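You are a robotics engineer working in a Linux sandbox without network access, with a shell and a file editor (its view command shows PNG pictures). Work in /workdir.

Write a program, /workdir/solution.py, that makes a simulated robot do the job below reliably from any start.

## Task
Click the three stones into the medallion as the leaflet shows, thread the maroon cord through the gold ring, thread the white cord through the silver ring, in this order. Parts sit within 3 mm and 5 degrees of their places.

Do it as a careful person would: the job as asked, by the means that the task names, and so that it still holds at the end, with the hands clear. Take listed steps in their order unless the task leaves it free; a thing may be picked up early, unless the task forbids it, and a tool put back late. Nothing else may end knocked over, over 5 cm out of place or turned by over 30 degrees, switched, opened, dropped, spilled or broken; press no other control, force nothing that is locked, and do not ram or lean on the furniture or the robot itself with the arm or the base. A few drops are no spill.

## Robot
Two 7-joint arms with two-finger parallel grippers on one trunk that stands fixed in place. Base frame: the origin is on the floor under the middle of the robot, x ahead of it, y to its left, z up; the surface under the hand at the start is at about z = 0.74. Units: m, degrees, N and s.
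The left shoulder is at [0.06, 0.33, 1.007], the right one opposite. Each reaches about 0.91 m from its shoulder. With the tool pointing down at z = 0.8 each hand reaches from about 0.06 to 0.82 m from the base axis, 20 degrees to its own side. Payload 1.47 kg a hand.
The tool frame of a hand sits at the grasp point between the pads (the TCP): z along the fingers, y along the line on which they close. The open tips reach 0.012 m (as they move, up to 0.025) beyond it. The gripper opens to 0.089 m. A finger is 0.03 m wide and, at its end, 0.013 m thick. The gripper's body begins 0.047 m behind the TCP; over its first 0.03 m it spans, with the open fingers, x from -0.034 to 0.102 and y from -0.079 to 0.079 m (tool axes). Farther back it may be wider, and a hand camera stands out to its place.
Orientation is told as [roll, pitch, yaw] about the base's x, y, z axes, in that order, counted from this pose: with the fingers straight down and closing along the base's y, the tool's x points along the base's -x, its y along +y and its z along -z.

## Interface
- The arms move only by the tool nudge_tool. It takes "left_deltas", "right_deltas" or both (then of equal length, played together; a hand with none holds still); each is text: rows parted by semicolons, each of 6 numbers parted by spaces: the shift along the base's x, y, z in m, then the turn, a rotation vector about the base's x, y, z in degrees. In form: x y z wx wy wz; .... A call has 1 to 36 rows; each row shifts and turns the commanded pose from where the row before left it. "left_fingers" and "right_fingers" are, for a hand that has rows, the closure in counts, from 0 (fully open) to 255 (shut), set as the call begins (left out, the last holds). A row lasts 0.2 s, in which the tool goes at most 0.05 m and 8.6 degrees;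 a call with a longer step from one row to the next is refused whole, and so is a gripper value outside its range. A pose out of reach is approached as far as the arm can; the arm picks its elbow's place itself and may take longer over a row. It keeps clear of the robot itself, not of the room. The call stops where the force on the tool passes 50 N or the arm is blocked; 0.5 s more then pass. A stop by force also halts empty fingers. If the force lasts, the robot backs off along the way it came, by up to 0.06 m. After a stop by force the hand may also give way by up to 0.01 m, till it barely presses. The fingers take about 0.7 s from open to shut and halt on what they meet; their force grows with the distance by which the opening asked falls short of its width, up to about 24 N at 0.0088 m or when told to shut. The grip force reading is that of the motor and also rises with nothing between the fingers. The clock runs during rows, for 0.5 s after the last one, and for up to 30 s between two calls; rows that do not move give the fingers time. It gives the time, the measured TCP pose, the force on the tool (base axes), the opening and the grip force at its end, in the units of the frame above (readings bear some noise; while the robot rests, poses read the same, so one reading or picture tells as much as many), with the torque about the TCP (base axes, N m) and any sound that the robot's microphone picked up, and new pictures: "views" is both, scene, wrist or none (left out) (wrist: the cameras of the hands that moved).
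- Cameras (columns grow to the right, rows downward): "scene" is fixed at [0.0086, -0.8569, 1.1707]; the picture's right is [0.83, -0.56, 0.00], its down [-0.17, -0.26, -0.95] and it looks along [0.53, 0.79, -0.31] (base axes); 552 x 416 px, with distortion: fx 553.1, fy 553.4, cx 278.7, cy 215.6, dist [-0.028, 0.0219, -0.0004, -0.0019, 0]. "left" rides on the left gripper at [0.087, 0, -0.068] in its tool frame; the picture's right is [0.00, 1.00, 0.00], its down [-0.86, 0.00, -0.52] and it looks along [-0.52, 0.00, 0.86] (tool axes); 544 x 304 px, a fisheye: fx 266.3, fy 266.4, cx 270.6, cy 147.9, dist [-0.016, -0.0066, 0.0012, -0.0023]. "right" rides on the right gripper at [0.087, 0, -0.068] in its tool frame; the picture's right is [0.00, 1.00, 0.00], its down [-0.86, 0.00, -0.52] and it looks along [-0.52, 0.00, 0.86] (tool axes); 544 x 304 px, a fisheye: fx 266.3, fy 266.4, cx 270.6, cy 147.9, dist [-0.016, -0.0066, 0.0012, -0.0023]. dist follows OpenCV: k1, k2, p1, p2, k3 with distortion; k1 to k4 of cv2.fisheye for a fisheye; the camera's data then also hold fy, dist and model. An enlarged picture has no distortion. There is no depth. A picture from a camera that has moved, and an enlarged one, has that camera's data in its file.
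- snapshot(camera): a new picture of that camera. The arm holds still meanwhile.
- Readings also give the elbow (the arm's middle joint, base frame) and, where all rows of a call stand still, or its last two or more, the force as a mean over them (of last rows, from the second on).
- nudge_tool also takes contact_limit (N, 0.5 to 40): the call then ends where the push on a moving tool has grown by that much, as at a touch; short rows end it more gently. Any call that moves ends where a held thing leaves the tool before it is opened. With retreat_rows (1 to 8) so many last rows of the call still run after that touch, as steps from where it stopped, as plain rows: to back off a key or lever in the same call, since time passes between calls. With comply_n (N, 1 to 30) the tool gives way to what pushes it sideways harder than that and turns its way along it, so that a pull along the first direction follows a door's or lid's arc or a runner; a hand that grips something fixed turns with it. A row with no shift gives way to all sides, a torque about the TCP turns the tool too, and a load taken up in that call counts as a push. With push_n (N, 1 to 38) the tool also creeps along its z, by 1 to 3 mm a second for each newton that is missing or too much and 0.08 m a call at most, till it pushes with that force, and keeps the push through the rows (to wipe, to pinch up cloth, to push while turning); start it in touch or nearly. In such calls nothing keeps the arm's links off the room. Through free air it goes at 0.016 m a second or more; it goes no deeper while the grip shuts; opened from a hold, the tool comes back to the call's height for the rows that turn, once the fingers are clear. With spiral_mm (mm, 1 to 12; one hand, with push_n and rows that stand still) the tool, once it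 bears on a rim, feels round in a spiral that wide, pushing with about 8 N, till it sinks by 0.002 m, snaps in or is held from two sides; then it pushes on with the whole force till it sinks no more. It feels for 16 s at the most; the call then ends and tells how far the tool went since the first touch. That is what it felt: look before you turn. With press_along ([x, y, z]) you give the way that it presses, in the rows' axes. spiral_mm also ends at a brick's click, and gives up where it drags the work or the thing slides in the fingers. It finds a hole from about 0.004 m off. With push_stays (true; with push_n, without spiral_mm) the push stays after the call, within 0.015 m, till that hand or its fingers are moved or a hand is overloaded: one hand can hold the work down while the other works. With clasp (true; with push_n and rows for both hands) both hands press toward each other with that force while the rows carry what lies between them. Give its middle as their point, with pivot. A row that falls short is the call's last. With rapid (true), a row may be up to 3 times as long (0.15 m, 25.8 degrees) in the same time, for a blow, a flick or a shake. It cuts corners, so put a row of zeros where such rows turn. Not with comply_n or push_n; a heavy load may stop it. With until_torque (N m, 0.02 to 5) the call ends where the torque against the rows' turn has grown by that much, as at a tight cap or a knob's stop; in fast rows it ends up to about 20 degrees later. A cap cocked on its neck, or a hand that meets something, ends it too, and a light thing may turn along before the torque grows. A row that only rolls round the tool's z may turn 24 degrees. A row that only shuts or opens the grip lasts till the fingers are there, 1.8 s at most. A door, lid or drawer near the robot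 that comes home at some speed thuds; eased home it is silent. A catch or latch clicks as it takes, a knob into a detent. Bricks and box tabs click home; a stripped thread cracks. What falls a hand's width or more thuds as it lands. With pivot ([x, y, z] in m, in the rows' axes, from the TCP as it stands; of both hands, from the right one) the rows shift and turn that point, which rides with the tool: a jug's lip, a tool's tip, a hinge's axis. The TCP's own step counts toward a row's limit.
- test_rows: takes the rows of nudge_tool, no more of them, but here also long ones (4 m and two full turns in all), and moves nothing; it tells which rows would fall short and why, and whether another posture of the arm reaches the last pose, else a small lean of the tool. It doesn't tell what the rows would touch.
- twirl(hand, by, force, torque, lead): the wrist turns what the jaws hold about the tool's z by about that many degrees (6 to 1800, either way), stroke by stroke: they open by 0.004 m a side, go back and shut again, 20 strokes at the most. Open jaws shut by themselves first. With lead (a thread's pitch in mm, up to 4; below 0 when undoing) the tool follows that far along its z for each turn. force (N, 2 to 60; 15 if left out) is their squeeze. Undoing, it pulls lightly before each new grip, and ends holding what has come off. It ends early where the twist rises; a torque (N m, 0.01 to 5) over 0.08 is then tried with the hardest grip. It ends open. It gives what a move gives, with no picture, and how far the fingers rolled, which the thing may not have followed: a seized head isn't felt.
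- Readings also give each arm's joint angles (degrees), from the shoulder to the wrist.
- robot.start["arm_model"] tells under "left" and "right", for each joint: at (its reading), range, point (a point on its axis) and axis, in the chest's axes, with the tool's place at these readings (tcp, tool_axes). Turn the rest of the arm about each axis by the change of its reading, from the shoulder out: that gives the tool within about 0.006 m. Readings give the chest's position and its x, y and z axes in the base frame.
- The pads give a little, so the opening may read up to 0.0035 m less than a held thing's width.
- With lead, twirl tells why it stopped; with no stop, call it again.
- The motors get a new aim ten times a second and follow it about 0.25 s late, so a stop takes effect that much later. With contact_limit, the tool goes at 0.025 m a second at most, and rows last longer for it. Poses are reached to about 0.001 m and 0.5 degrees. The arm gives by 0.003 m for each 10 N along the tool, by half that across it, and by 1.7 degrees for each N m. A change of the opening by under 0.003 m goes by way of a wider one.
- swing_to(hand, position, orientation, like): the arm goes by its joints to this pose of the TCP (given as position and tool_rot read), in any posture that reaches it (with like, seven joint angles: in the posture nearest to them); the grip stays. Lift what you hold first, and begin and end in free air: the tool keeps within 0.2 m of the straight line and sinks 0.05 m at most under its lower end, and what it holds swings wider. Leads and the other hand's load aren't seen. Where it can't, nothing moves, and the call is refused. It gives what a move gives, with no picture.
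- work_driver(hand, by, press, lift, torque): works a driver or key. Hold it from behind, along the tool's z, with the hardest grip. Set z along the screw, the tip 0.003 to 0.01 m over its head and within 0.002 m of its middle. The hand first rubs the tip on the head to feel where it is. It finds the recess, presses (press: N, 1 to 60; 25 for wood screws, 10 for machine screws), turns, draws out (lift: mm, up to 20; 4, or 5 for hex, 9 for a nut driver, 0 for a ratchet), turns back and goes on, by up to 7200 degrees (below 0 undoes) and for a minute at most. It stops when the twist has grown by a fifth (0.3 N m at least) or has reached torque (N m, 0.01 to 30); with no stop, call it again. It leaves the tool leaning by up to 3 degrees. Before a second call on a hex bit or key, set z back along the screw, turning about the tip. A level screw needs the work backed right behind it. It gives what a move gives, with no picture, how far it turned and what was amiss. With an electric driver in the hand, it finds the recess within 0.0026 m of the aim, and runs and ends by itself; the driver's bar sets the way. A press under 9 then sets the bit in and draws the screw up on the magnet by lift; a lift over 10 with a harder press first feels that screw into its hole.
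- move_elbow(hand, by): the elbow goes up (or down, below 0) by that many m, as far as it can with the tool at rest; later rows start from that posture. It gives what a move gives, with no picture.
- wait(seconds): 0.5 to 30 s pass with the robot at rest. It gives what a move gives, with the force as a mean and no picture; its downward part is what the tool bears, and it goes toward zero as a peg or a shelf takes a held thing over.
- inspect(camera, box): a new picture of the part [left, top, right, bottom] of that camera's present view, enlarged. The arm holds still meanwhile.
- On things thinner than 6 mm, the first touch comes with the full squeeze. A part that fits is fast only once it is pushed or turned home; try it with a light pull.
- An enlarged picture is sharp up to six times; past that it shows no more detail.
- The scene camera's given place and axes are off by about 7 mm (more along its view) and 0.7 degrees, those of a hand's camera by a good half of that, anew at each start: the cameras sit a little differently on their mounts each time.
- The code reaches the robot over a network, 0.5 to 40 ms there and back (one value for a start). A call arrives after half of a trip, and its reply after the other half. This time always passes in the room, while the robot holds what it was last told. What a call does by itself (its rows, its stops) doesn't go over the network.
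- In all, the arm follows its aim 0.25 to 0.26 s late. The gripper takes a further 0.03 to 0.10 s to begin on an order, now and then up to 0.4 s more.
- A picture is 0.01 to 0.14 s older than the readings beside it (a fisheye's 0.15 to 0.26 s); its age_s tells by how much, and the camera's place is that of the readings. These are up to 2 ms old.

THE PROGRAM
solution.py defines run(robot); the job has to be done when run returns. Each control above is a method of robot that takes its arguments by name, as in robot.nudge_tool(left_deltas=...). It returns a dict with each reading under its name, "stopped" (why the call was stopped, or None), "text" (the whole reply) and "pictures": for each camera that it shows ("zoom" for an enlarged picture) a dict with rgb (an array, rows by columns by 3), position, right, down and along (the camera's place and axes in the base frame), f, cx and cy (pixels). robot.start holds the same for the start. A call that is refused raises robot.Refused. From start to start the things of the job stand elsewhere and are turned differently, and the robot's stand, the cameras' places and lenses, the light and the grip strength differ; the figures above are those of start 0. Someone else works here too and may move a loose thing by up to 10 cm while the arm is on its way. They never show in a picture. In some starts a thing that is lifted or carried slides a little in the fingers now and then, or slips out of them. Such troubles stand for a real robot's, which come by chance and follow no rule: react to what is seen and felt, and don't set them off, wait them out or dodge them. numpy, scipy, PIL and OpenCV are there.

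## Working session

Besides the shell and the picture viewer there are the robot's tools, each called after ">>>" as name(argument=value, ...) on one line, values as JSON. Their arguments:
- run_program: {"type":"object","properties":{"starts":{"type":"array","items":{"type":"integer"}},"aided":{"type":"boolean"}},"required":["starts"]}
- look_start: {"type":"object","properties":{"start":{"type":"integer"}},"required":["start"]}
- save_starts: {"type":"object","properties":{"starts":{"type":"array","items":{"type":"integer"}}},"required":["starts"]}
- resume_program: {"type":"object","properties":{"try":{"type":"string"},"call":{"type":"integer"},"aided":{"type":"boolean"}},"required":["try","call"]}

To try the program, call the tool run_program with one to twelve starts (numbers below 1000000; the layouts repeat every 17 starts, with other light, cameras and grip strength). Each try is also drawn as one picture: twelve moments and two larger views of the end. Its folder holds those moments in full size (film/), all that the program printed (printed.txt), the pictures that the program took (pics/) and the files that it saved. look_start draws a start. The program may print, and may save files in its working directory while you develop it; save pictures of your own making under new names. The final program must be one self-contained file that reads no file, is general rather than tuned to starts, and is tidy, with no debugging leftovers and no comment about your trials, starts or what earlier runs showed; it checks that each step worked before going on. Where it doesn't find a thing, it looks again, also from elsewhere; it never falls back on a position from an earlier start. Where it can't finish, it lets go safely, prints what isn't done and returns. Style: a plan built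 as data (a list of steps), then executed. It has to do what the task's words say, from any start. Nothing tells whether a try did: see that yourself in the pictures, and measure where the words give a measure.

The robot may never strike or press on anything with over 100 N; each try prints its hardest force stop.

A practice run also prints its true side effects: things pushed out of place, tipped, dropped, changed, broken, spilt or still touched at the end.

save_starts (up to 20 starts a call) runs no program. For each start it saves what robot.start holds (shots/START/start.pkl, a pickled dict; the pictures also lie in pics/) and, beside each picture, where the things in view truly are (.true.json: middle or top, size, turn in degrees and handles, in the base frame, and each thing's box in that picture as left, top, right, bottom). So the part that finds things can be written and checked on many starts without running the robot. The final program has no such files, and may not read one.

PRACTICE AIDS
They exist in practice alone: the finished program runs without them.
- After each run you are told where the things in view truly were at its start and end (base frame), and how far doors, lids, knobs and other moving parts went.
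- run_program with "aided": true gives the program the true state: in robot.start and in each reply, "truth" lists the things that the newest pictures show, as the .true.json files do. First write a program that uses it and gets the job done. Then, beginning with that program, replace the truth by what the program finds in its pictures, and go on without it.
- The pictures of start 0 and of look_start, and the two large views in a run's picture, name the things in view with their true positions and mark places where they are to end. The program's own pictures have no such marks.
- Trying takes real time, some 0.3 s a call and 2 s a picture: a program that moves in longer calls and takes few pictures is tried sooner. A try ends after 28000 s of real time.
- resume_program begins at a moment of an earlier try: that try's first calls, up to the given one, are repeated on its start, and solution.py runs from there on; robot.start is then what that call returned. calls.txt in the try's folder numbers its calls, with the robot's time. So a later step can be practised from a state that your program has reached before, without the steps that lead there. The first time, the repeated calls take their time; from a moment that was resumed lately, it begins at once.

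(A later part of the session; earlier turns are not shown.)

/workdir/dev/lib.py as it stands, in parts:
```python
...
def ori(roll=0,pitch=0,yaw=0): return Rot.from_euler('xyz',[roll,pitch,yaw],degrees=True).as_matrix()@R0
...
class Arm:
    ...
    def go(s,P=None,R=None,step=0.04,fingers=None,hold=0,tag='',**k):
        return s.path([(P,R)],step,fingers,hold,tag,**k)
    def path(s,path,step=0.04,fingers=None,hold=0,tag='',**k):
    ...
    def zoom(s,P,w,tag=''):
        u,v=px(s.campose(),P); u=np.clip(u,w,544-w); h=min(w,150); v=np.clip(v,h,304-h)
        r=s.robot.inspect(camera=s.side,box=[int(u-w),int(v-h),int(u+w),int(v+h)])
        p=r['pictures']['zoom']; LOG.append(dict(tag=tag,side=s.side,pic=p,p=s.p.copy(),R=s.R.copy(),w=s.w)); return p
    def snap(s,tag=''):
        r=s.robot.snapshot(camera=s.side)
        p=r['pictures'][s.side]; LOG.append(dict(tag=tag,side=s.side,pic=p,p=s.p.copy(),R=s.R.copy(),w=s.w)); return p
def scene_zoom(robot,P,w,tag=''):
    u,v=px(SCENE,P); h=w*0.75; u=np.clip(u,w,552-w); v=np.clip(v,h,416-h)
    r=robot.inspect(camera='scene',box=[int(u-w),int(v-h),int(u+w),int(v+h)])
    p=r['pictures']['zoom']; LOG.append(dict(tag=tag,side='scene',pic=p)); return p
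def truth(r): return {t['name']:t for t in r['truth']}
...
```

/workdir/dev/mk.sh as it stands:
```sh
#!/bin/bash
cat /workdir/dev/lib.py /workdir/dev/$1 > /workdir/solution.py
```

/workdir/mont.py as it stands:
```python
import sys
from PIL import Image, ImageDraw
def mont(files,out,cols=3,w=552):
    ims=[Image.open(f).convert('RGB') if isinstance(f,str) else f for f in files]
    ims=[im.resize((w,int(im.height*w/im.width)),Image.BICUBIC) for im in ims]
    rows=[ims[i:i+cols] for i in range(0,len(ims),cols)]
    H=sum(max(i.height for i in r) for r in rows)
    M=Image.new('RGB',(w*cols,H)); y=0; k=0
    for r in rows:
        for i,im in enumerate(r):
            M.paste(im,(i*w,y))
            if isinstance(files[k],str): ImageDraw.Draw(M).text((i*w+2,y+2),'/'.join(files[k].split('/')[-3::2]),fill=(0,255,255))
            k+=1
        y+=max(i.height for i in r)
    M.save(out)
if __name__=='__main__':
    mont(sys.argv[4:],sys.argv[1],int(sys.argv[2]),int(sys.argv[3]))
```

```bash
cd /workdir/dev; cat > e8.py <<'E'
E_=np.r_[np.array([-3.205,-0.481,2.962])*1e-3,np.radians([0.027,0.275,0.094])]
def cam(p):
    A=np.array([p['right'],p['down'],p['along']]); return p['position']+E_[:3]@A, Rot.from_rotvec(E_[3:]).as_matrix().T@A
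def ray(p,uv):
    o,A=cam(p); d=np.array([(uv[0]-p['cx'])/p['f'],(uv[1]-p['cy'])/p['f'],1])@A; return o,d/np.linalg.norm(d)
def tip(robot):
    r=robot.inspect(camera='right',box=[220,0,320,100]); p=r['pictures']['zoom']
    l=np.log(cv2.GaussianBlur(p['rgb'].astype(np.float32)+4,(0,0),1)); b=l[...,2]-(l[...,0]+l[...,1])/2; b-=np.median(b)
    n,lab,st,_=cv2.connectedComponentsWithStats((b>0.35).astype(np.uint8))
    i=1+np.argmax(st[1:,3]); ys,xs=np.nonzero(lab==i); k=ys<ys.min()+8
    print('   tip',round(xs[k].mean(),1),round(ys[k].mean(),1))
    return ray(p,(xs[k].mean(),ys[k].mean()))
def ease(A,P,Q,n):
    p,R=A.cp.copy(),A.cR.copy(); Q=R if Q is None else Q
    w=Rot.from_matrix(Q@R.T).as_rotvec()
    s=np.arange(1,n+1)/n; s=s-np.sin(2*np.pi*s)/(2*np.pi)
    A.path([(p+(P-p)*t,Rot.from_rotvec(w*t).as_matrix()@R) for t in s],step=0.05)
def main(robot):
    M=np.array([0.3941,-0.0948,0.8205]); ring=M+[0,-0.0387,0]
    L,R=Arm(robot,'left'),Arm(robot,'right')
    ease(R,R.cp+[-0.01,0.015,0.02],None,8); robot.wait(seconds=4)
    o,r=tip(robot)
    t=o+r*0.265
    def look():
        R.zoom(ring,50); L.zoom(ring+[0,0,0.0],140)
    ease(R,R.cp+ring-t-r*0.025,None,10); robot.wait(seconds=3); look()
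    ease(R,R.cp+r*0.06,None,16); robot.wait(seconds=1); look()
    def pose(edge,th):
        Q=ori(0,-th,0); return ring+edge-Q@[0.015,0,0.0237],Q
    ease(R,*pose([0.055,0,0.085],15),14); look()
    ease(R,*pose([0.045,0,0.04],20),12); R.zoom(ring,120); L.zoom(ring,140)
    ease(R,*pose([0.02,0,0.015],25),12); R.zoom(ring,120); L.zoom(ring,140)
    R.go(fingers=200,hold=4); L.zoom(ring,140)
    R.go(R.cp+[0.0,0,0.08],hold=3); R.snap(); L.snap()
    R.go(ring+[0.04,0,0.2],ori(),hold=3); L.go([0.3,0.4,1.0]); R.snap(); R.zoom(ring,50); scene_zoom(robot,ring,100)
E
./mk.sh e8.py
```

```text
(no output)
```

>>> resume_program(try="runs/007_start1", call=8, aided=true)

```text
start 1: the program ran to its end; ended at 56 s after 31 calls; force stops 0; side effects: none; picture: runs/010_start1/film.png
truly, at the start (base frame, m): green stone middle [0.264, -0.223, 0.757], turned 143.0 degrees; red stone middle [0.232, -0.036, 0.757], turned 54.0 degrees; blue stone middle [0.261, -0.115, 0.757], turned -101.0 degrees; maroon cord middle [0.394, 0.144, 0.753]; gold ring top [0.395, -0.056, 0.821], turned 0.0 degrees; white cord middle [0.394, -0.332, 0.753]; silver ring top [0.395, -0.134, 0.821], turned -180.0 degrees; gold medallion middle [0.395, -0.095, 0.821], turned -90.0 degrees; yellow work board middle [0.385, -0.095, 0.778], turned -90.0 degrees; blue rope middle [0.598, 0.075, 0.747]; blue rope brass end middle [0.598, -0.038, 0.748], turned 178.0 degrees; red rope brass end middle [0.628, 0.108, 0.748], turned -1.0 degrees; yellow rope middle [0.598, -0.265, 0.747]; blue rope brass end middle [0.598, 0.188, 0.748], turned -1.0 degrees; yellow rope brass end middle [0.598, -0.107, 0.748], turned -1.0 degrees; red rope brass end middle [0.628, -0.298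, 0.748], turned 178.0 degrees
truly, at the end (base frame, m): green stone middle [0.264, -0.223, 0.757], turned 143.0 degrees; red stone middle [0.232, -0.036, 0.757], turned 54.0 degrees; blue stone middle [0.261, -0.115, 0.757], turned -101.0 degrees; maroon cord middle [0.394, 0.144, 0.753]; gold ring top [0.395, -0.056, 0.821], turned 0.0 degrees; white cord middle [0.42, -0.138, 0.778]; silver ring top [0.395, -0.134, 0.821], turned -180.0 degrees; gold medallion middle [0.395, -0.095, 0.821], turned -90.0 degrees; yellow work board middle [0.385, -0.095, 0.778], turned -90.0 degrees; yellow rope brass end middle [0.598, -0.107, 0.748], turned -1.0 degrees; blue rope brass end middle [0.598, -0.038, 0.748], turned 178.0 degrees; red rope middle [0.628, -0.095, 0.746]; yellow rope middle [0.598, -0.265, 0.747]; red rope brass end middle [0.628, -0.298, 0.748], turned 178.0 degrees; blue rope middle [0.598, 0.075, 0.747]; medallion leaflet middle [0.791, -0.076, 0.873], turned -90.0 degrees
 right t 22.7 p [ 0.459  -0.1765  1.0505] err [ 0.2  1.1 -0.7] rot [-0.1, 0.0, 0.2] w 0.0008 g 27.8 F [ 0.1  0.5 -0.1] J [89.2, -21.6, -57.8, 113.4, -18.6, 79.2, -143.3]  []
   tip 296.1 244.3
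 right t 29.8 p [ 0.441  -0.1372  1.0438] err [-0.4435  0.0832 -0.3173] rot [-0.1, 0.0, 0.2] w 0.0008 g 27.9 F [-0.5 -0.1 -0.2] J [90.7, -19.5, -55.2, 114.6, -16.3, 77.4, -139.4]  []
 right t 37.2 p [ 0.4488 -0.1354  0.9844] err [-0.6556  0.5422 -0.2698] rot [-0.1, 0.0, 0.2] w 0.0003 g 28.4 F [ 0.3 -1.2 -0.2] J [91.3, -15.1, -59.7, 121.5, -14.2, 66.9, -142.0]  []
 right t 42.1 p [ 0.4573 -0.1325  0.9316] err [-0.1549  1.     -0.6747] rot [0.0, -14.7, 0.0] w 0.0003 g 28.0 F [ 1.  -0.1  0.3] J [83.6, -17.4, -52.7, 137.3, -31.1, 44.5, -128.6]  []
 right t 45.1 p [ 0.4451 -0.1335  0.8885] err [0.0105 0.     0.599 ] rot [0.0, -19.5, -0.1] w 0.0003 g 27.5 F [-0.7 -0.3  0.3] J [79.4, -14.5, -50.4, 145.7, -40.4, 32.3, -119.2]  []
 right t 48.2 p [ 0.4165 -0.1331  0.8631] err [-1.1786  0.4    -0.2188] rot [-0.1, -24.4, -0.1] w 0.0003 g 28.1 F [-1.5 -0.3  0. ] J [73.2, -14.8, -44.0, 152.8, -56.1, 26.3, -102.8]  []
 right t 50.0 p [ 0.4165 -0.1331  0.863 ] err [-1.1786  0.4    -0.3188] rot [-0.1, -24.4, -0.1] w 0.0195 g 0.0 F [ 0.1 -0.4  1. ] J [73.2, -14.8, -44.0, 152.8, -56.1, 26.3, -102.8]  []
 right t 51.6 p [ 0.4182 -0.1325  0.9423] err [ 0.5214  1.     -1.0188] rot [0.1, -24.6, -0.1] w 0.0195 g 0.1 F [0.1 0.1 0. ] J [75.3, -28.8, -39.8, 148.1, -49.4, 44.2, -110.6]  []
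 right t 53.6 p [ 0.4334 -0.1334  1.0211] err [-0.7  0.1  0.6] rot [0.1, 0.3, 0.1] w 0.0195 g 0.1 F [ 0.  -0.2 -0.2] J [90.1, -20.0, -54.7, 118.8, -16.6, 73.9, -138.2]  []
 left t 56.1 p [0.2998 0.399  1.0011] err [-0.2 -1.   1.1] rot [-19.6, 29.9, 54.8] w 0.0891 g 0.0 F [0.1 0.2 0.5] J [12.3, -43.5, -43.4, 142.6, 5.0, 84.4, -140.0]  []
```

```bash
cd /workdir/runs/010_start1; python3 ../../mont.py /tmp/m.png 5 330 $(ls pics/*.png | tail -n +2)
```

```text
(no output)
```

View /tmp/m.png

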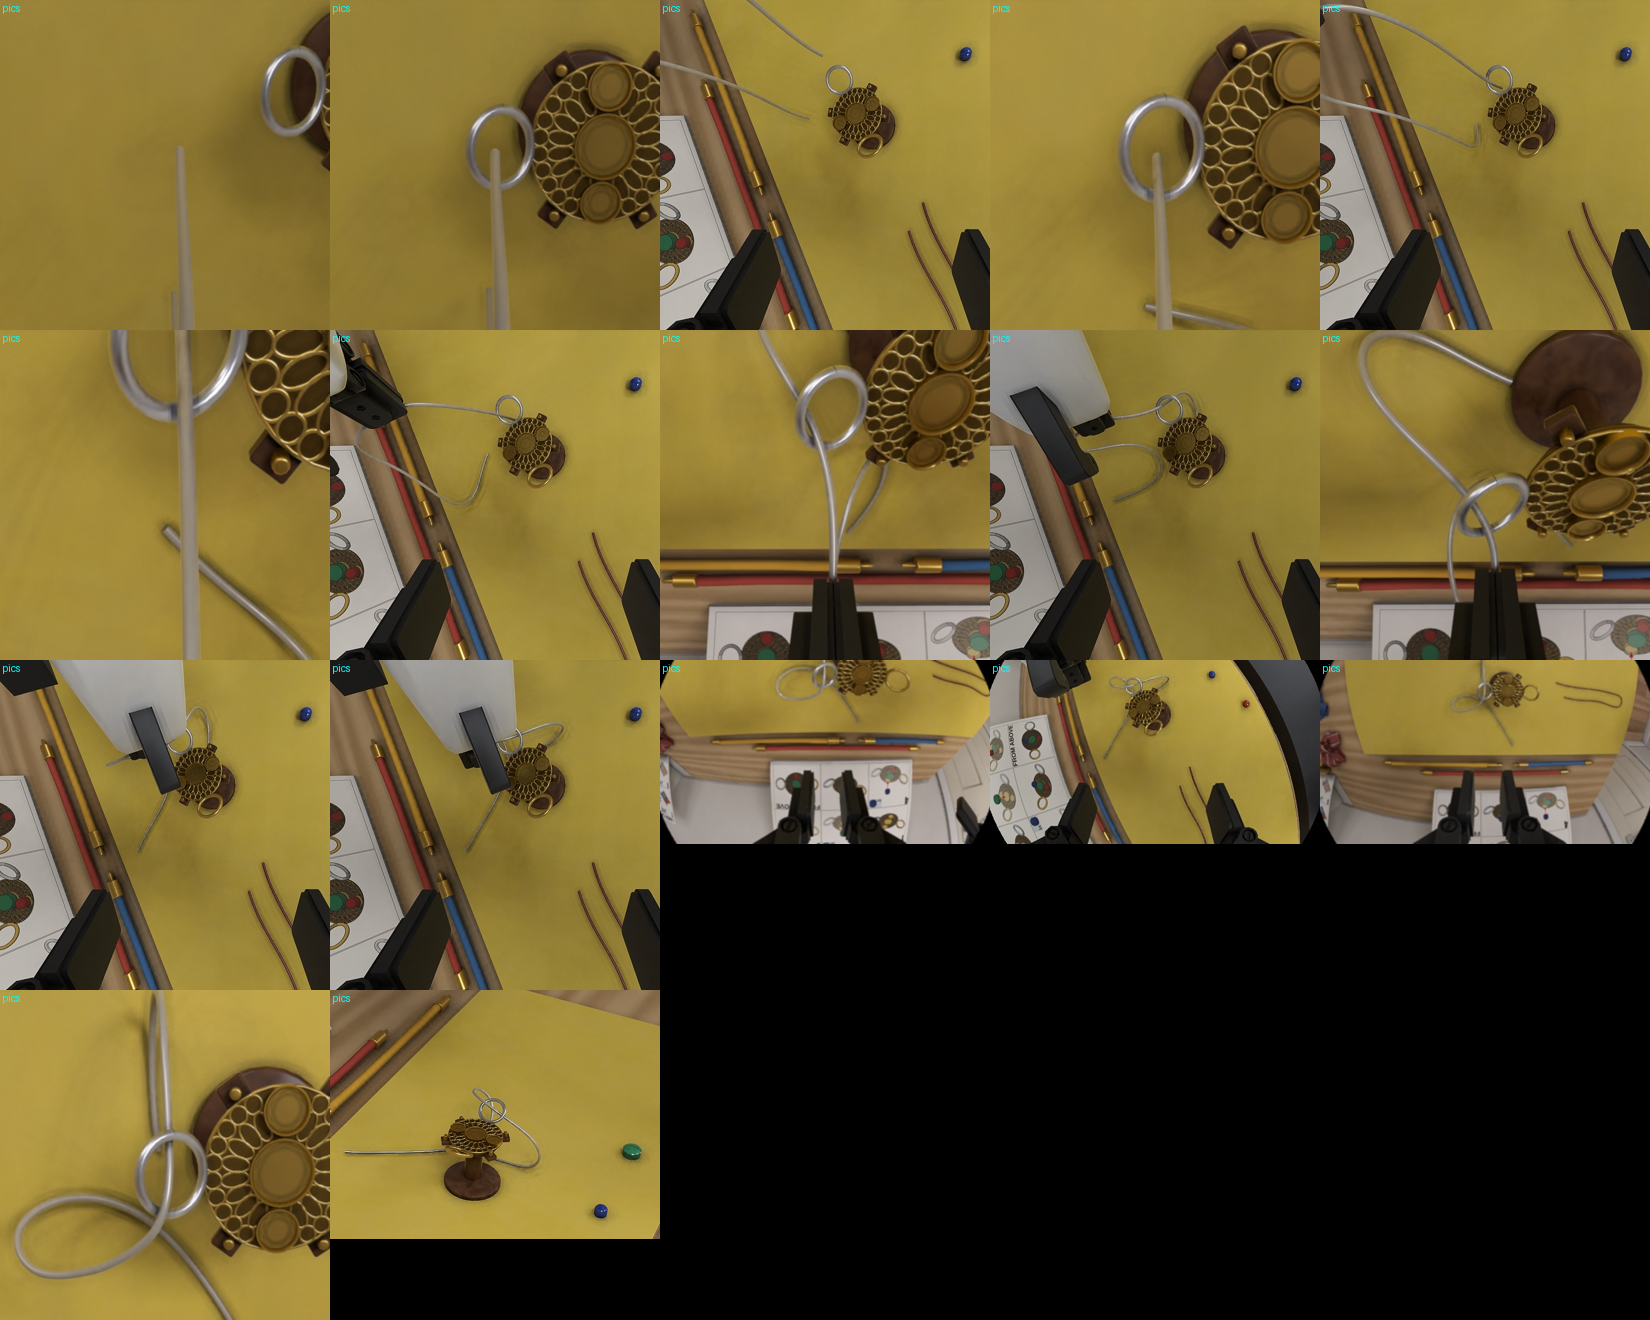

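```bash
cd /workdir/dev; cat > e9.py <<'E'
def main(robot):
    T=truth(robot.start)
    L,R=Arm(robot,'left'),Arm(robot,'right')
    rx=lambda a:Rot.from_euler('x',a,degrees=True).as_matrix()
    R.go([0.45,-0.2,0.95],fingers=170)
    L.go([0.42,0.15,1.0],ori(0,0,90)); L.go([0.45,0.0,1.03],rx(-59)@ori(0,0,270-360) if 0 else None)
    L.go([0.45,0.1,1.0],ori(0,0,180)); L.go([0.45,0.1,1.0],ori(0,0,270)); L.go([0.45,0.02,1.03],rx(-59)@ori(0,0,270),hold=2)
    L.zoom(R.p+[0,0,0.04],120,'g0')
    R.go(None,ori(0,0,-90),hold=2)
    L.zoom(R.p+[0,0,0.04],120,'g1')
    R.go(None,ori(0,0,-180),hold=2)
    L.zoom(R.p+[0,0,0.04],120,'g2')
    L.go([0.40,0.3,1.05],ori(0,0,180))
    for n in ('green stone','blue stone'):
        P=np.array(T[n]['centre'])
        R.go(P+[0.02,0,0.15],ori(0,0,-150),fingers=0)
        Q=ori(0,0,-150); Q=ori(0,-35,-150)
        R.go(P-Q@[-0.01,0,0.04]+[0,0,0.015],Q,hold=2); R.zoom(P,45,n)
        R.go(R.cp+[0,0,0.12])
E
./mk.sh e9.py
```

```text
(no output)
```

>>> run_program(starts=[1], aided=true)

```text
start 1: the program ran to its end; ended at 34 s after 20 calls; force stops 0; side effects: none; picture: runs/011_start1/film.png
truly, at the start (base frame, m): green stone middle [0.264, -0.223, 0.757], turned 143.0 degrees; red stone middle [0.232, -0.036, 0.757], turned 54.0 degrees; blue stone middle [0.261, -0.115, 0.757], turned -101.0 degrees; maroon cord middle [0.394, 0.144, 0.753]; gold ring top [0.395, -0.056, 0.821], turned 0.0 degrees; white cord middle [0.394, -0.332, 0.753]; silver ring top [0.395, -0.134, 0.821], turned -180.0 degrees; gold medallion middle [0.395, -0.095, 0.821], turned -90.0 degrees; yellow work board middle [0.385, -0.095, 0.778], turned -90.0 degrees; blue rope middle [0.598, 0.075, 0.747]; blue rope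 brass end middle [0.598, -0.038, 0.748], turned 178.0 degrees; red rope brass end middle [0.628, 0.108, 0.748], turned -1.0 degrees; yellow rope middle [0.598, -0.265, 0.747]; blue rope brass end middle [0.598, 0.188, 0.748], turned -1.0 degrees; yellow rope brass end middle [0.598, -0.107, 0.748], turned -1.0 degrees; red rope brass end middle [0.628, -0.298, 0.748], turned 178.0 degrees
truly, at the end (base frame, m): green stone middle [0.264, -0.223, 0.757], turned 143.0 degrees; red stone middle [0.232, -0.036, 0.757], turned 54.0 degrees; blue stone middle [0.261, -0.115, 0.757], turned -101.0 degrees; maroon cord middle [0.394, 0.144, 0.753]; gold ring top [0.329, -0.095, 0.762], turned 52.0 degrees; white cord middle [0.394, -0.332, 0.753]; silver ring top [0.39, -0.143, 0.767], turned -128.0 degrees; gold medallion middle [0.36, -0.119, 0.764], turned -39.0 degrees; yellow work board middle [0.385, -0.095, 0.778], turned -90.0 degrees; yellow rope brass end middle [0.598, -0.107, 0.748], turned -1.0 degrees; blue rope brass end middle [0.598, -0.038, 0.748], turned 178.0 degrees; blue rope brass end middle [0.598, 0.188, 0.748], turned -1.0 degrees; red rope middle [0.628, -0.095, 0.746]; yellow rope middle [0.598, -0.265, 0.747]; blue rope middle [0.598, 0.075, 0.747]; red rope brass end middle [0.628, 0.108, 0.748], turned -1.0 degrees
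7] rot [0.0, 0.0, 0.1] w 0.0294 g 0.0 F [-0.8  1.  -0.1] J [92.0, -27.8, -65.8, 128.9, -27.8, 66.0, -139.0]  []
 left t 4.7 p [0.4206 0.1486 0.9996] err [ 0.6 -1.4 -0.4] rot [-0.1, -0.2, 89.9] w 0.0891 g 0.0 F [ 0.2 -0.1 -0.3] J [29.0, -13.7, -2.0, 125.9, -0.7, 67.9, -62.7]  []
 left t 6.0 p [ 0.4514 -0.0006  1.0283] err [ 1.4 -0.6 -1.7] rot [0.0, -0.3, 90.0] w 0.0891 g 0.0 F [ 0.6 -0.2  0.1] J [34.8, 6.8, 5.9, 98.7, -1.0, 74.8, -49.1]  []
 left t 8.9 p [0.4513 0.0999 0.9999] err [ 1.3 -0.1 -0.1] rot [0.0, 0.0, -179.7] w 0.0891 g 0.1 F [ 0.5 -0.7 -0.2] J [29.1, -4.1, 1.3, 116.1, 0.1, 68.1, 30.6]  []
 left t 11.9 p [0.4508 0.0986 1.0001] err [ 0.8 -1.4  0.1] rot [0.1, 0.0, -89.7] w 0.0891 g 0.1 F [-0.5  0.4 -0.5] J [25.3, -4.1, 5.2, 116.1, 0.4, 68.0, 120.6]  []
 left t 14.4 p [0.4509 0.0195 1.0295] err [ 0.9 -0.5 -0.5] rot [-0.3, -59.1, -89.7] w 0.0891 g 0.0 F [-0.1  0.3  0.1] J [27.3, -8.0, -7.3, 131.3, 70.6, 57.6, 68.0]  []
 right t 17.8 p [ 0.4506 -0.2     0.9505] err [0.6 0.  0.5] rot [-0.1, -0.2, -90.0] w 0.0294 g 0.0 F [ 0.2 -0.6  0.6] J [73.2, -16.1, -51.2, 130.0, -14.5, 61.2, -59.8]  []
 right t 21.2 p [ 0.4502 -0.2004  0.9505] err [ 0.2 -0.4  0.5] rot [-0.1, -0.2, 179.9] w 0.0294 g 0.0 F [ 0.6 -0.5 -0.3] J [60.7, -13.1, -40.1, 130.3, -9.5, 60.3, 26.1]  []
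 left t 24.6 p [0.3997 0.3001 1.048 ] err [-0.3  0.1 -2. ] rot [0.0, -0.1, 179.8] w 0.0891 g 0.0 F [ 0.2 -1.  -0.2] J [23.7, -28.0, -14.8, 129.1, -7.1, 78.4, 11.9]  []
 right t 26.1 p [ 0.2857 -0.2226  0.9084] err [1.7 0.4 1.4] rot [0.1, 0.2, -150.1] w 0.0887 g 0.0 F [ 0.  -0.1  0.4] J [56.5, -49.2, -29.6, 161.8, -24.4, 65.3, 16.9]  []
 right t 28.0 p [ 0.291  -0.2064  0.7997] err [0.0367 1.0327 0.6697] rot [0.4, -34.8, -150.1] w 0.0887 g 0.1 F [ 0.2 -1.   0.5] J [71.0, 9.7, -42.0, 139.8, 5.0, 68.0, -6.0]  []
 right t 29.2 p [ 0.2912 -0.2052  0.9188] err [ 0.2367  2.2327 -0.2303] rot [0.2, -34.8, -150.2] w 0.0887 g 0.0 F [0. 1. 0.] J [75.0, -9.3, -44.6, 132.6, -5.0, 89.0, 4.6]  []
 right t 30.7 p [ 0.2815 -0.1144  0.9065] err [ 0.5  0.6 -0.5] rot [0.3, -0.4, -150.1] w 0.0887 g 0.0 F [0.1 0.6 0. ] J [73.9, -31.0, -28.5, 152.7, -17.2, 56.9, 28.7]  []
 right t 32.7 p [ 0.2882 -0.0991  0.7994] err [0.2367 0.3327 0.3697] rot [0.2, -34.8, -149.9] w 0.0887 g 0.0 F [-0.3 -0.4  0.2] J [76.7, 20.2, -36.6, 126.5, 16.9, 73.4, -2.3]  []
 right t 33.9 p [ 0.289  -0.0993  0.9199] err [1.0367 0.1327 0.8697] rot [0.1, -34.9, -149.9] w 0.0887 g 0.1 F [-0.7  0.2 -0.3] J [79.9, 5.5, -40.2, 120.2, 8.4, 90.4, 6.0]  []
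```

```bash
cd /workdir/dev; cat > /tmp/t.py <<'E'
import pickle,numpy as np,cv2
L=pickle.load(open('../runs/011_start1/log.pkl','rb'))
out=[]
for l in L:
    p=l['pic']; im=p['rgb'].copy()
    if l['tag'][0:2] in('g0','g1','g2'):
        g=np.arange(540)*0.0005
        X,Z=np.meshgrid(0.45-0.135+g,0.95+0.22-g)
        P=np.stack([X,np.full_like(X,-0.2),Z],-1)-p['position']
        u=p['cx']+p['f']*(P@p['right'])/(P@p['along']); v=p['cy']+p['f']*(P@p['down'])/(P@p['along'])
        im=cv2.remap(im,u.astype(np.float32),v.astype(np.float32),cv2.INTER_LINEAR)
        for k in range(-6,7): cv2.line(im,(270+40*k,0),(270+40*k,539),(0,255,255) if k else (255,0,0),1)
        for k in range(-2,11): cv2.line(im,(0,440-40*k),(539,440-40*k),(0,255,255) if k else (255,0,0),1)
    out.append(cv2.resize(im,(540,540)))
out.append(out[0]*0)
cv2.imwrite('/tmp/m.png',np.vstack([np.hstack(out[:3]),np.hstack(out[3:6])])[...,::-1])
E
python3 /tmp/t.py
```

```text
(no output)
```

View /tmp/m.png

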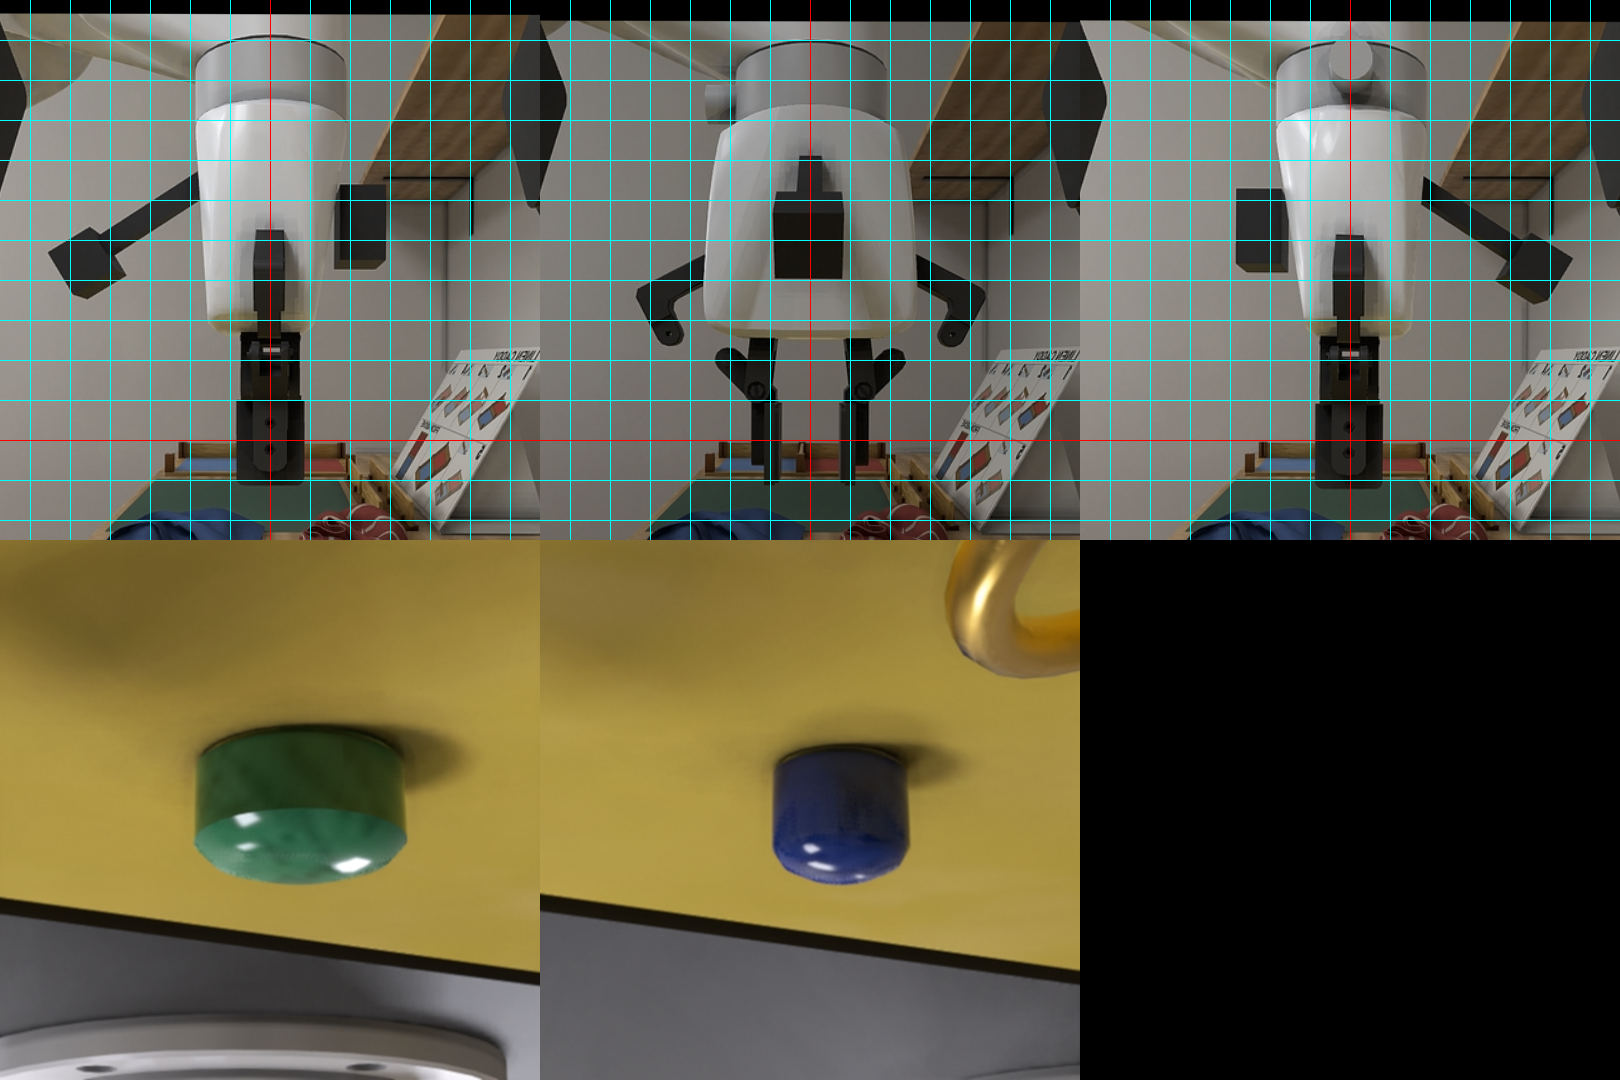

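```bash
cd /workdir && ls && ls runs && cat dev/lib.py && cat dev/v2.py
```

```text
dev
mont.py
pics
runs
shots
solution.py
start0
002_start1
003_start1
004_start1
005_start1
006_start1
007_start1
008_start1
009_start1
010_start1
011_start1
import numpy as np, pickle, cv2, time
from scipy.spatial.transform import Rotation as Rot
np.set_printoptions(precision=4,suppress=True,linewidth=160)
R0=np.diag([-1.,1,-1])
def ori(roll=0,pitch=0,yaw=0): return Rot.from_euler('xyz',[roll,pitch,yaw],degrees=True).as_matrix()@R0
LOG=[]
def px(p,P):
    d=np.array(P)-p['position']; x,y,z=d@p['right'],d@p['down'],d@p['along']
    if p.get('model')=='fisheye':
        rr=np.hypot(x,y); th=np.arctan2(rr,z); k=p['dist']
        th=th*(1+k[0]*th**2+k[1]*th**4+k[2]*th**6+k[3]*th**8)
        return np.array([p['cx']+p['f']*th*x/rr,p['cy']+p['fy']*th*y/rr])
    return np.array([p['cx']+p['f']*x/z,p['cy']+p['f']*y/z])
class Arm:
    def __init__(s,robot,side):
        s.robot,s.side=robot,side; s.read(robot.start); s.cp,s.cR=s.p.copy(),s.R.copy()
    def read(s,r):
        s.r=r; h=s.side
        s.p=np.array(r[h+'_position']); s.R=ori(*r[h+'_tool_rot']); s.w=r[h+'_width']; s.F=np.array(r[h+'_wrist_force'])
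    def show(s,tag=''):
        r=s.r;h=s.side
        extra=[l for l in r['text'].split('\n') if not l.startswith(('left','right','chest','time_s','stopped'))]
        print(tag,h,'t',r['time_s'],'p',s.p,'err',(s.p-s.cp)*1e3,'rot',r[h+'_tool_rot'],'w',s.w,'g',r[h+'_gripper_force'],'F',s.F,'J',r[h+'_joint angles'],(r['stopped'] or '')[:60],extra)
    def rows(s,path,step,astep=8):
        rows=[];p,R=s.cp,s.cR
        for P,Q in path:
            P=p if P is None else np.array(P,float); Q=R if Q is None else Q
            w=Rot.from_matrix(Q@R.T).as_rotvec(degrees=True)
            n=max(1,int(np.ceil(max(np.linalg.norm(P-p)/step,np.linalg.norm(w)/astep))))
            rows+=[np.r_[(P-p)/n,w/n]]*n; p,R=P,Q
        return rows,p,R
    def go(s,P=None,R=None,step=0.04,fingers=None,hold=0,tag='',**k):
        return s.path([(P,R)],step,fingers,hold,tag,**k)
    def path(s,path,step=0.04,fingers=None,hold=0,tag='',**k):
        rows,p,R=s.rows(path,step); rows+=[np.zeros(6)]*hold
        if fingers is not None: k[s.side+'_fingers']=int(fingers)
        for i in range(0,len(rows),36):
            r=s.robot.nudge_tool(**{s.side+'_deltas':'; '.join(' '.join('%.6f'%v for v in row) for row in rows[i:i+36])},**k)
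            s.read(r)
            if r['stopped']: break
        s.cp,s.cR=p,R
        s.show(tag)
        if r['stopped'] or 'push_n' in k: s.cp,s.cR=s.p.copy(),s.R.copy()
        return r
    def campose(s):
        a=np.array([-0.5173,0,0.8558]);d=np.array([-0.8558,0,-0.5173])
        c=dict(s.robot.start['pictures'][s.side]) if s.side in s.robot.start.get('pictures',{}) else dict(f=266.3,fy=266.3,cx=270.6,cy=147.9,dist=[0,0,0,0],model='fisheye')
        c.update(position=s.p+s.R@[0.087,0,-0.068],right=s.R[:,1],down=s.R@d,along=s.R@a); return c
    def zoom(s,P,w,tag=''):
        u,v=px(s.campose(),P); u=np.clip(u,w,544-w); h=min(w,150); v=np.clip(v,h,304-h)
        r=s.robot.inspect(camera=s.side,box=[int(u-w),int(v-h),int(u+w),int(v+h)])
        p=r['pictures']['zoom']; LOG.append(dict(tag=tag,side=s.side,pic=p,p=s.p.copy(),R=s.R.copy(),w=s.w)); return p
    def snap(s,tag=''):
        r=s.robot.snapshot(camera=s.side)
        p=r['pictures'][s.side]; LOG.append(dict(tag=tag,side=s.side,pic=p,p=s.p.copy(),R=s.R.copy(),w=s.w)); return p
def scene_zoom(robot,P,w,tag=''):
    u,v=px(SCENE,P); h=w*0.75; u=np.clip(u,w,552-w); v=np.clip(v,h,416-h)
    r=robot.inspect(camera='scene',box=[int(u-w),int(v-h),int(u+w),int(v+h)])
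    p=r['pictures']['zoom']; LOG.append(dict(tag=tag,side='scene',pic=p)); return p
def truth(r): return {t['name']:t for t in r['truth']}
def run(robot):
    global SCENE
    SCENE=(robot.start.get('pictures') or {}).get('scene') or robot.snapshot(camera='scene')['pictures']['scene']
    try: main(robot)
    finally: pickle.dump(LOG,open('log.pkl','wb'))
import pickle,numpy as np,cv2
from scipy.spatial.transform import Rotation as Rot
from scipy.optimize import least_squares
from scipy.ndimage import map_coordinates
np.set_printoptions(precision=3,suppress=True,linewidth=160)
L=pickle.load(open('../runs/003_start1/log.pkl','rb'))
V=[l for l in L if l['tag']=='med']
def chroma(rgb):
    l=np.log(cv2.GaussianBlur(rgb.astype(np.float32)+4,(0,0),0.8))
    a=l[...,1]-l[...,0]; b=l[...,2]-(l[...,0]+l[...,1])/2
    return a-np.median(a),b-np.median(b)
def proj(p,P,e):
    A=np.array([p['right'],p['down'],p['along']])
    d=(P-p['position'])@A.T-e[:3]
    d=d@Rot.from_rotvec(e[3:]).as_matrix()
    return np.stack([p['cx']+p['f']*d[...,0]/d[...,2],p['cy']+p['f']*d[...,1]/d[...,2]],-1)
ph=np.radians(np.arange(-150,151,7.5))
def ring(m,g,s,ph):
    yc,Rm,t=g
    out=np.array([0,s*np.cos(t),np.sin(t)])
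    P=np.array([0,s*yc,0])+Rm*(np.cos(ph)[:,None]*out+np.sin(ph)[:,None]*[1,0,0])
    return P@Rot.from_euler('z',m[3]).as_matrix().T+m[:3]
if __name__=='__main__':
    x=np.r_[0.395,-0.095,0.821,0, 0.039,0.0118,np.radians(25), np.zeros(6)]
    for v in V:
        a,b=chroma(v['pic']['rgb']); v['ch']={1:np.clip(-a/0.12,-1,1.5),-1:np.clip(b/0.7,-1,1.2)}
    for it in range(4):
        obs=[]
        for k,v in enumerate(V):
            sh=np.zeros(2)
            if it==0:
                best=-9
                U={s:proj(v['pic'],ring(x[:4],x[4:7],s,ph),x[7:]) for s in (1,-1)}
                for dx in range(-30,31,2):
                    for dy in range(-30,31,2):
                        sc=map_coordinates(v['ch'][-1],(U[-1]+[dx,dy]).T[::-1],order=1).mean()
                        if sc>best: best,sh=sc,np.array([dx,dy])
            for s in (1,-1):
                u=proj(v['pic'],ring(x[:4],x[4:7],s,ph),x[7:]); t=proj(v['pic'],ring(x[:4],x[4:7],s,ph+.01),x[7:])-u
                n=np.stack([-t[:,1],t[:,0]],1); n/=np.linalg.norm(n,axis=1)[:,None]; u=u+sh
                sc=v['pic']['f']/((x[:3]-v['pic']['position'])@v['pic']['along'])
                o=np.linspace(-.004,.004,41)*sc
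                pr=map_coordinates(v['ch'][s],(u[:,None]+o[None,:,None]*n[:,None]).transpose(2,0,1)[::-1],order=1)
                for i in range(len(ph)):
                    q=pr[i]; bg=(q[:3].mean()+q[-3:].mean())/2
                    if abs(q[:3].mean()-q[-3:].mean())>0.3 or q.max()-bg<0.5: continue
                    w=np.clip((q-bg)/(q.max()-bg)*4-1,0,1) if s==1 else np.clip((q-bg)/(q.max()-bg)*4-1.5,0,1)
                    idx=np.nonzero(w>0.5)[0]
                    w[idx[0]:idx[-1]]=1
                    obs.append((k,s,ph[i],*(u[i]+n[i]*(w@o)/w.sum()),*n[i],sc,w.sum()*.2))
        obs=np.array(obs)
        def res(x):
            r=np.zeros(len(obs))
            for k,v in enumerate(V):
                for s in (1,-1):
                    m=(obs[:,0]==k)&(obs[:,1]==s); O=obs[m]
                    r[m]=((proj(v['pic'],ring(x[:4],x[4:7],s,O[:,2]),x[7:])-O[:,3:5])*O[:,5:7]).sum(1)/O[:,7]*1e3
            return r
        S=least_squares(res,x,loss='soft_l1',f_scale=0.15,x_scale=1e-3); x=S.x
        print(len(obs),'rms',np.median(abs(S.fun)),x[:3]*1e3,np.degrees(x[3]),x[4:6]*1e3,np.degrees(x[6]),x[7:10]*1e3,np.degrees(x[10:]),'wire',np.median(obs[obs[:,1]==1,8]),np.median(obs[obs[:,1]==-1,8]))
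    for k in range(len(V)):
        for s in (1,-1):
            m=(obs[:,0]==k)&(obs[:,1]==s)
            print(k,s,m.sum(),np.linalg.lstsq(np.c_[obs[m,5:7],np.ones(m.sum())],S.fun[m],rcond=None)[0],end='  ')
        print()
    pickle.dump(x,open('x.pkl','wb'))
    # rectified views
    out=[]
    for k,z in ((0,0.816),(6,0.816),(0,0.819),(6,0.819)):
        g=np.arange(-400,400)*0.0001
        X,Y=np.meshgrid(g,g,indexing='ij')
        P=np.stack([X+x[0],Y+x[1],np.full_like(X,z)],-1)
        u=proj(V[k]['pic'],P,x[7:]).astype(np.float32)
        im=cv2.remap(V[k]['pic']['rgb'],u[...,0],u[...,1],cv2.INTER_CUBIC)
        for cx,r in ((0,105),(195,70),(-195,70),(0,280)): cv2.circle(im,(400,400+cx),r,(0,255,255),1)
        out.append(im)
    cv2.imwrite('/tmp/m.png',np.vstack([np.hstack(out[:2]),np.hstack(out[2:])])[...,::-1])
```

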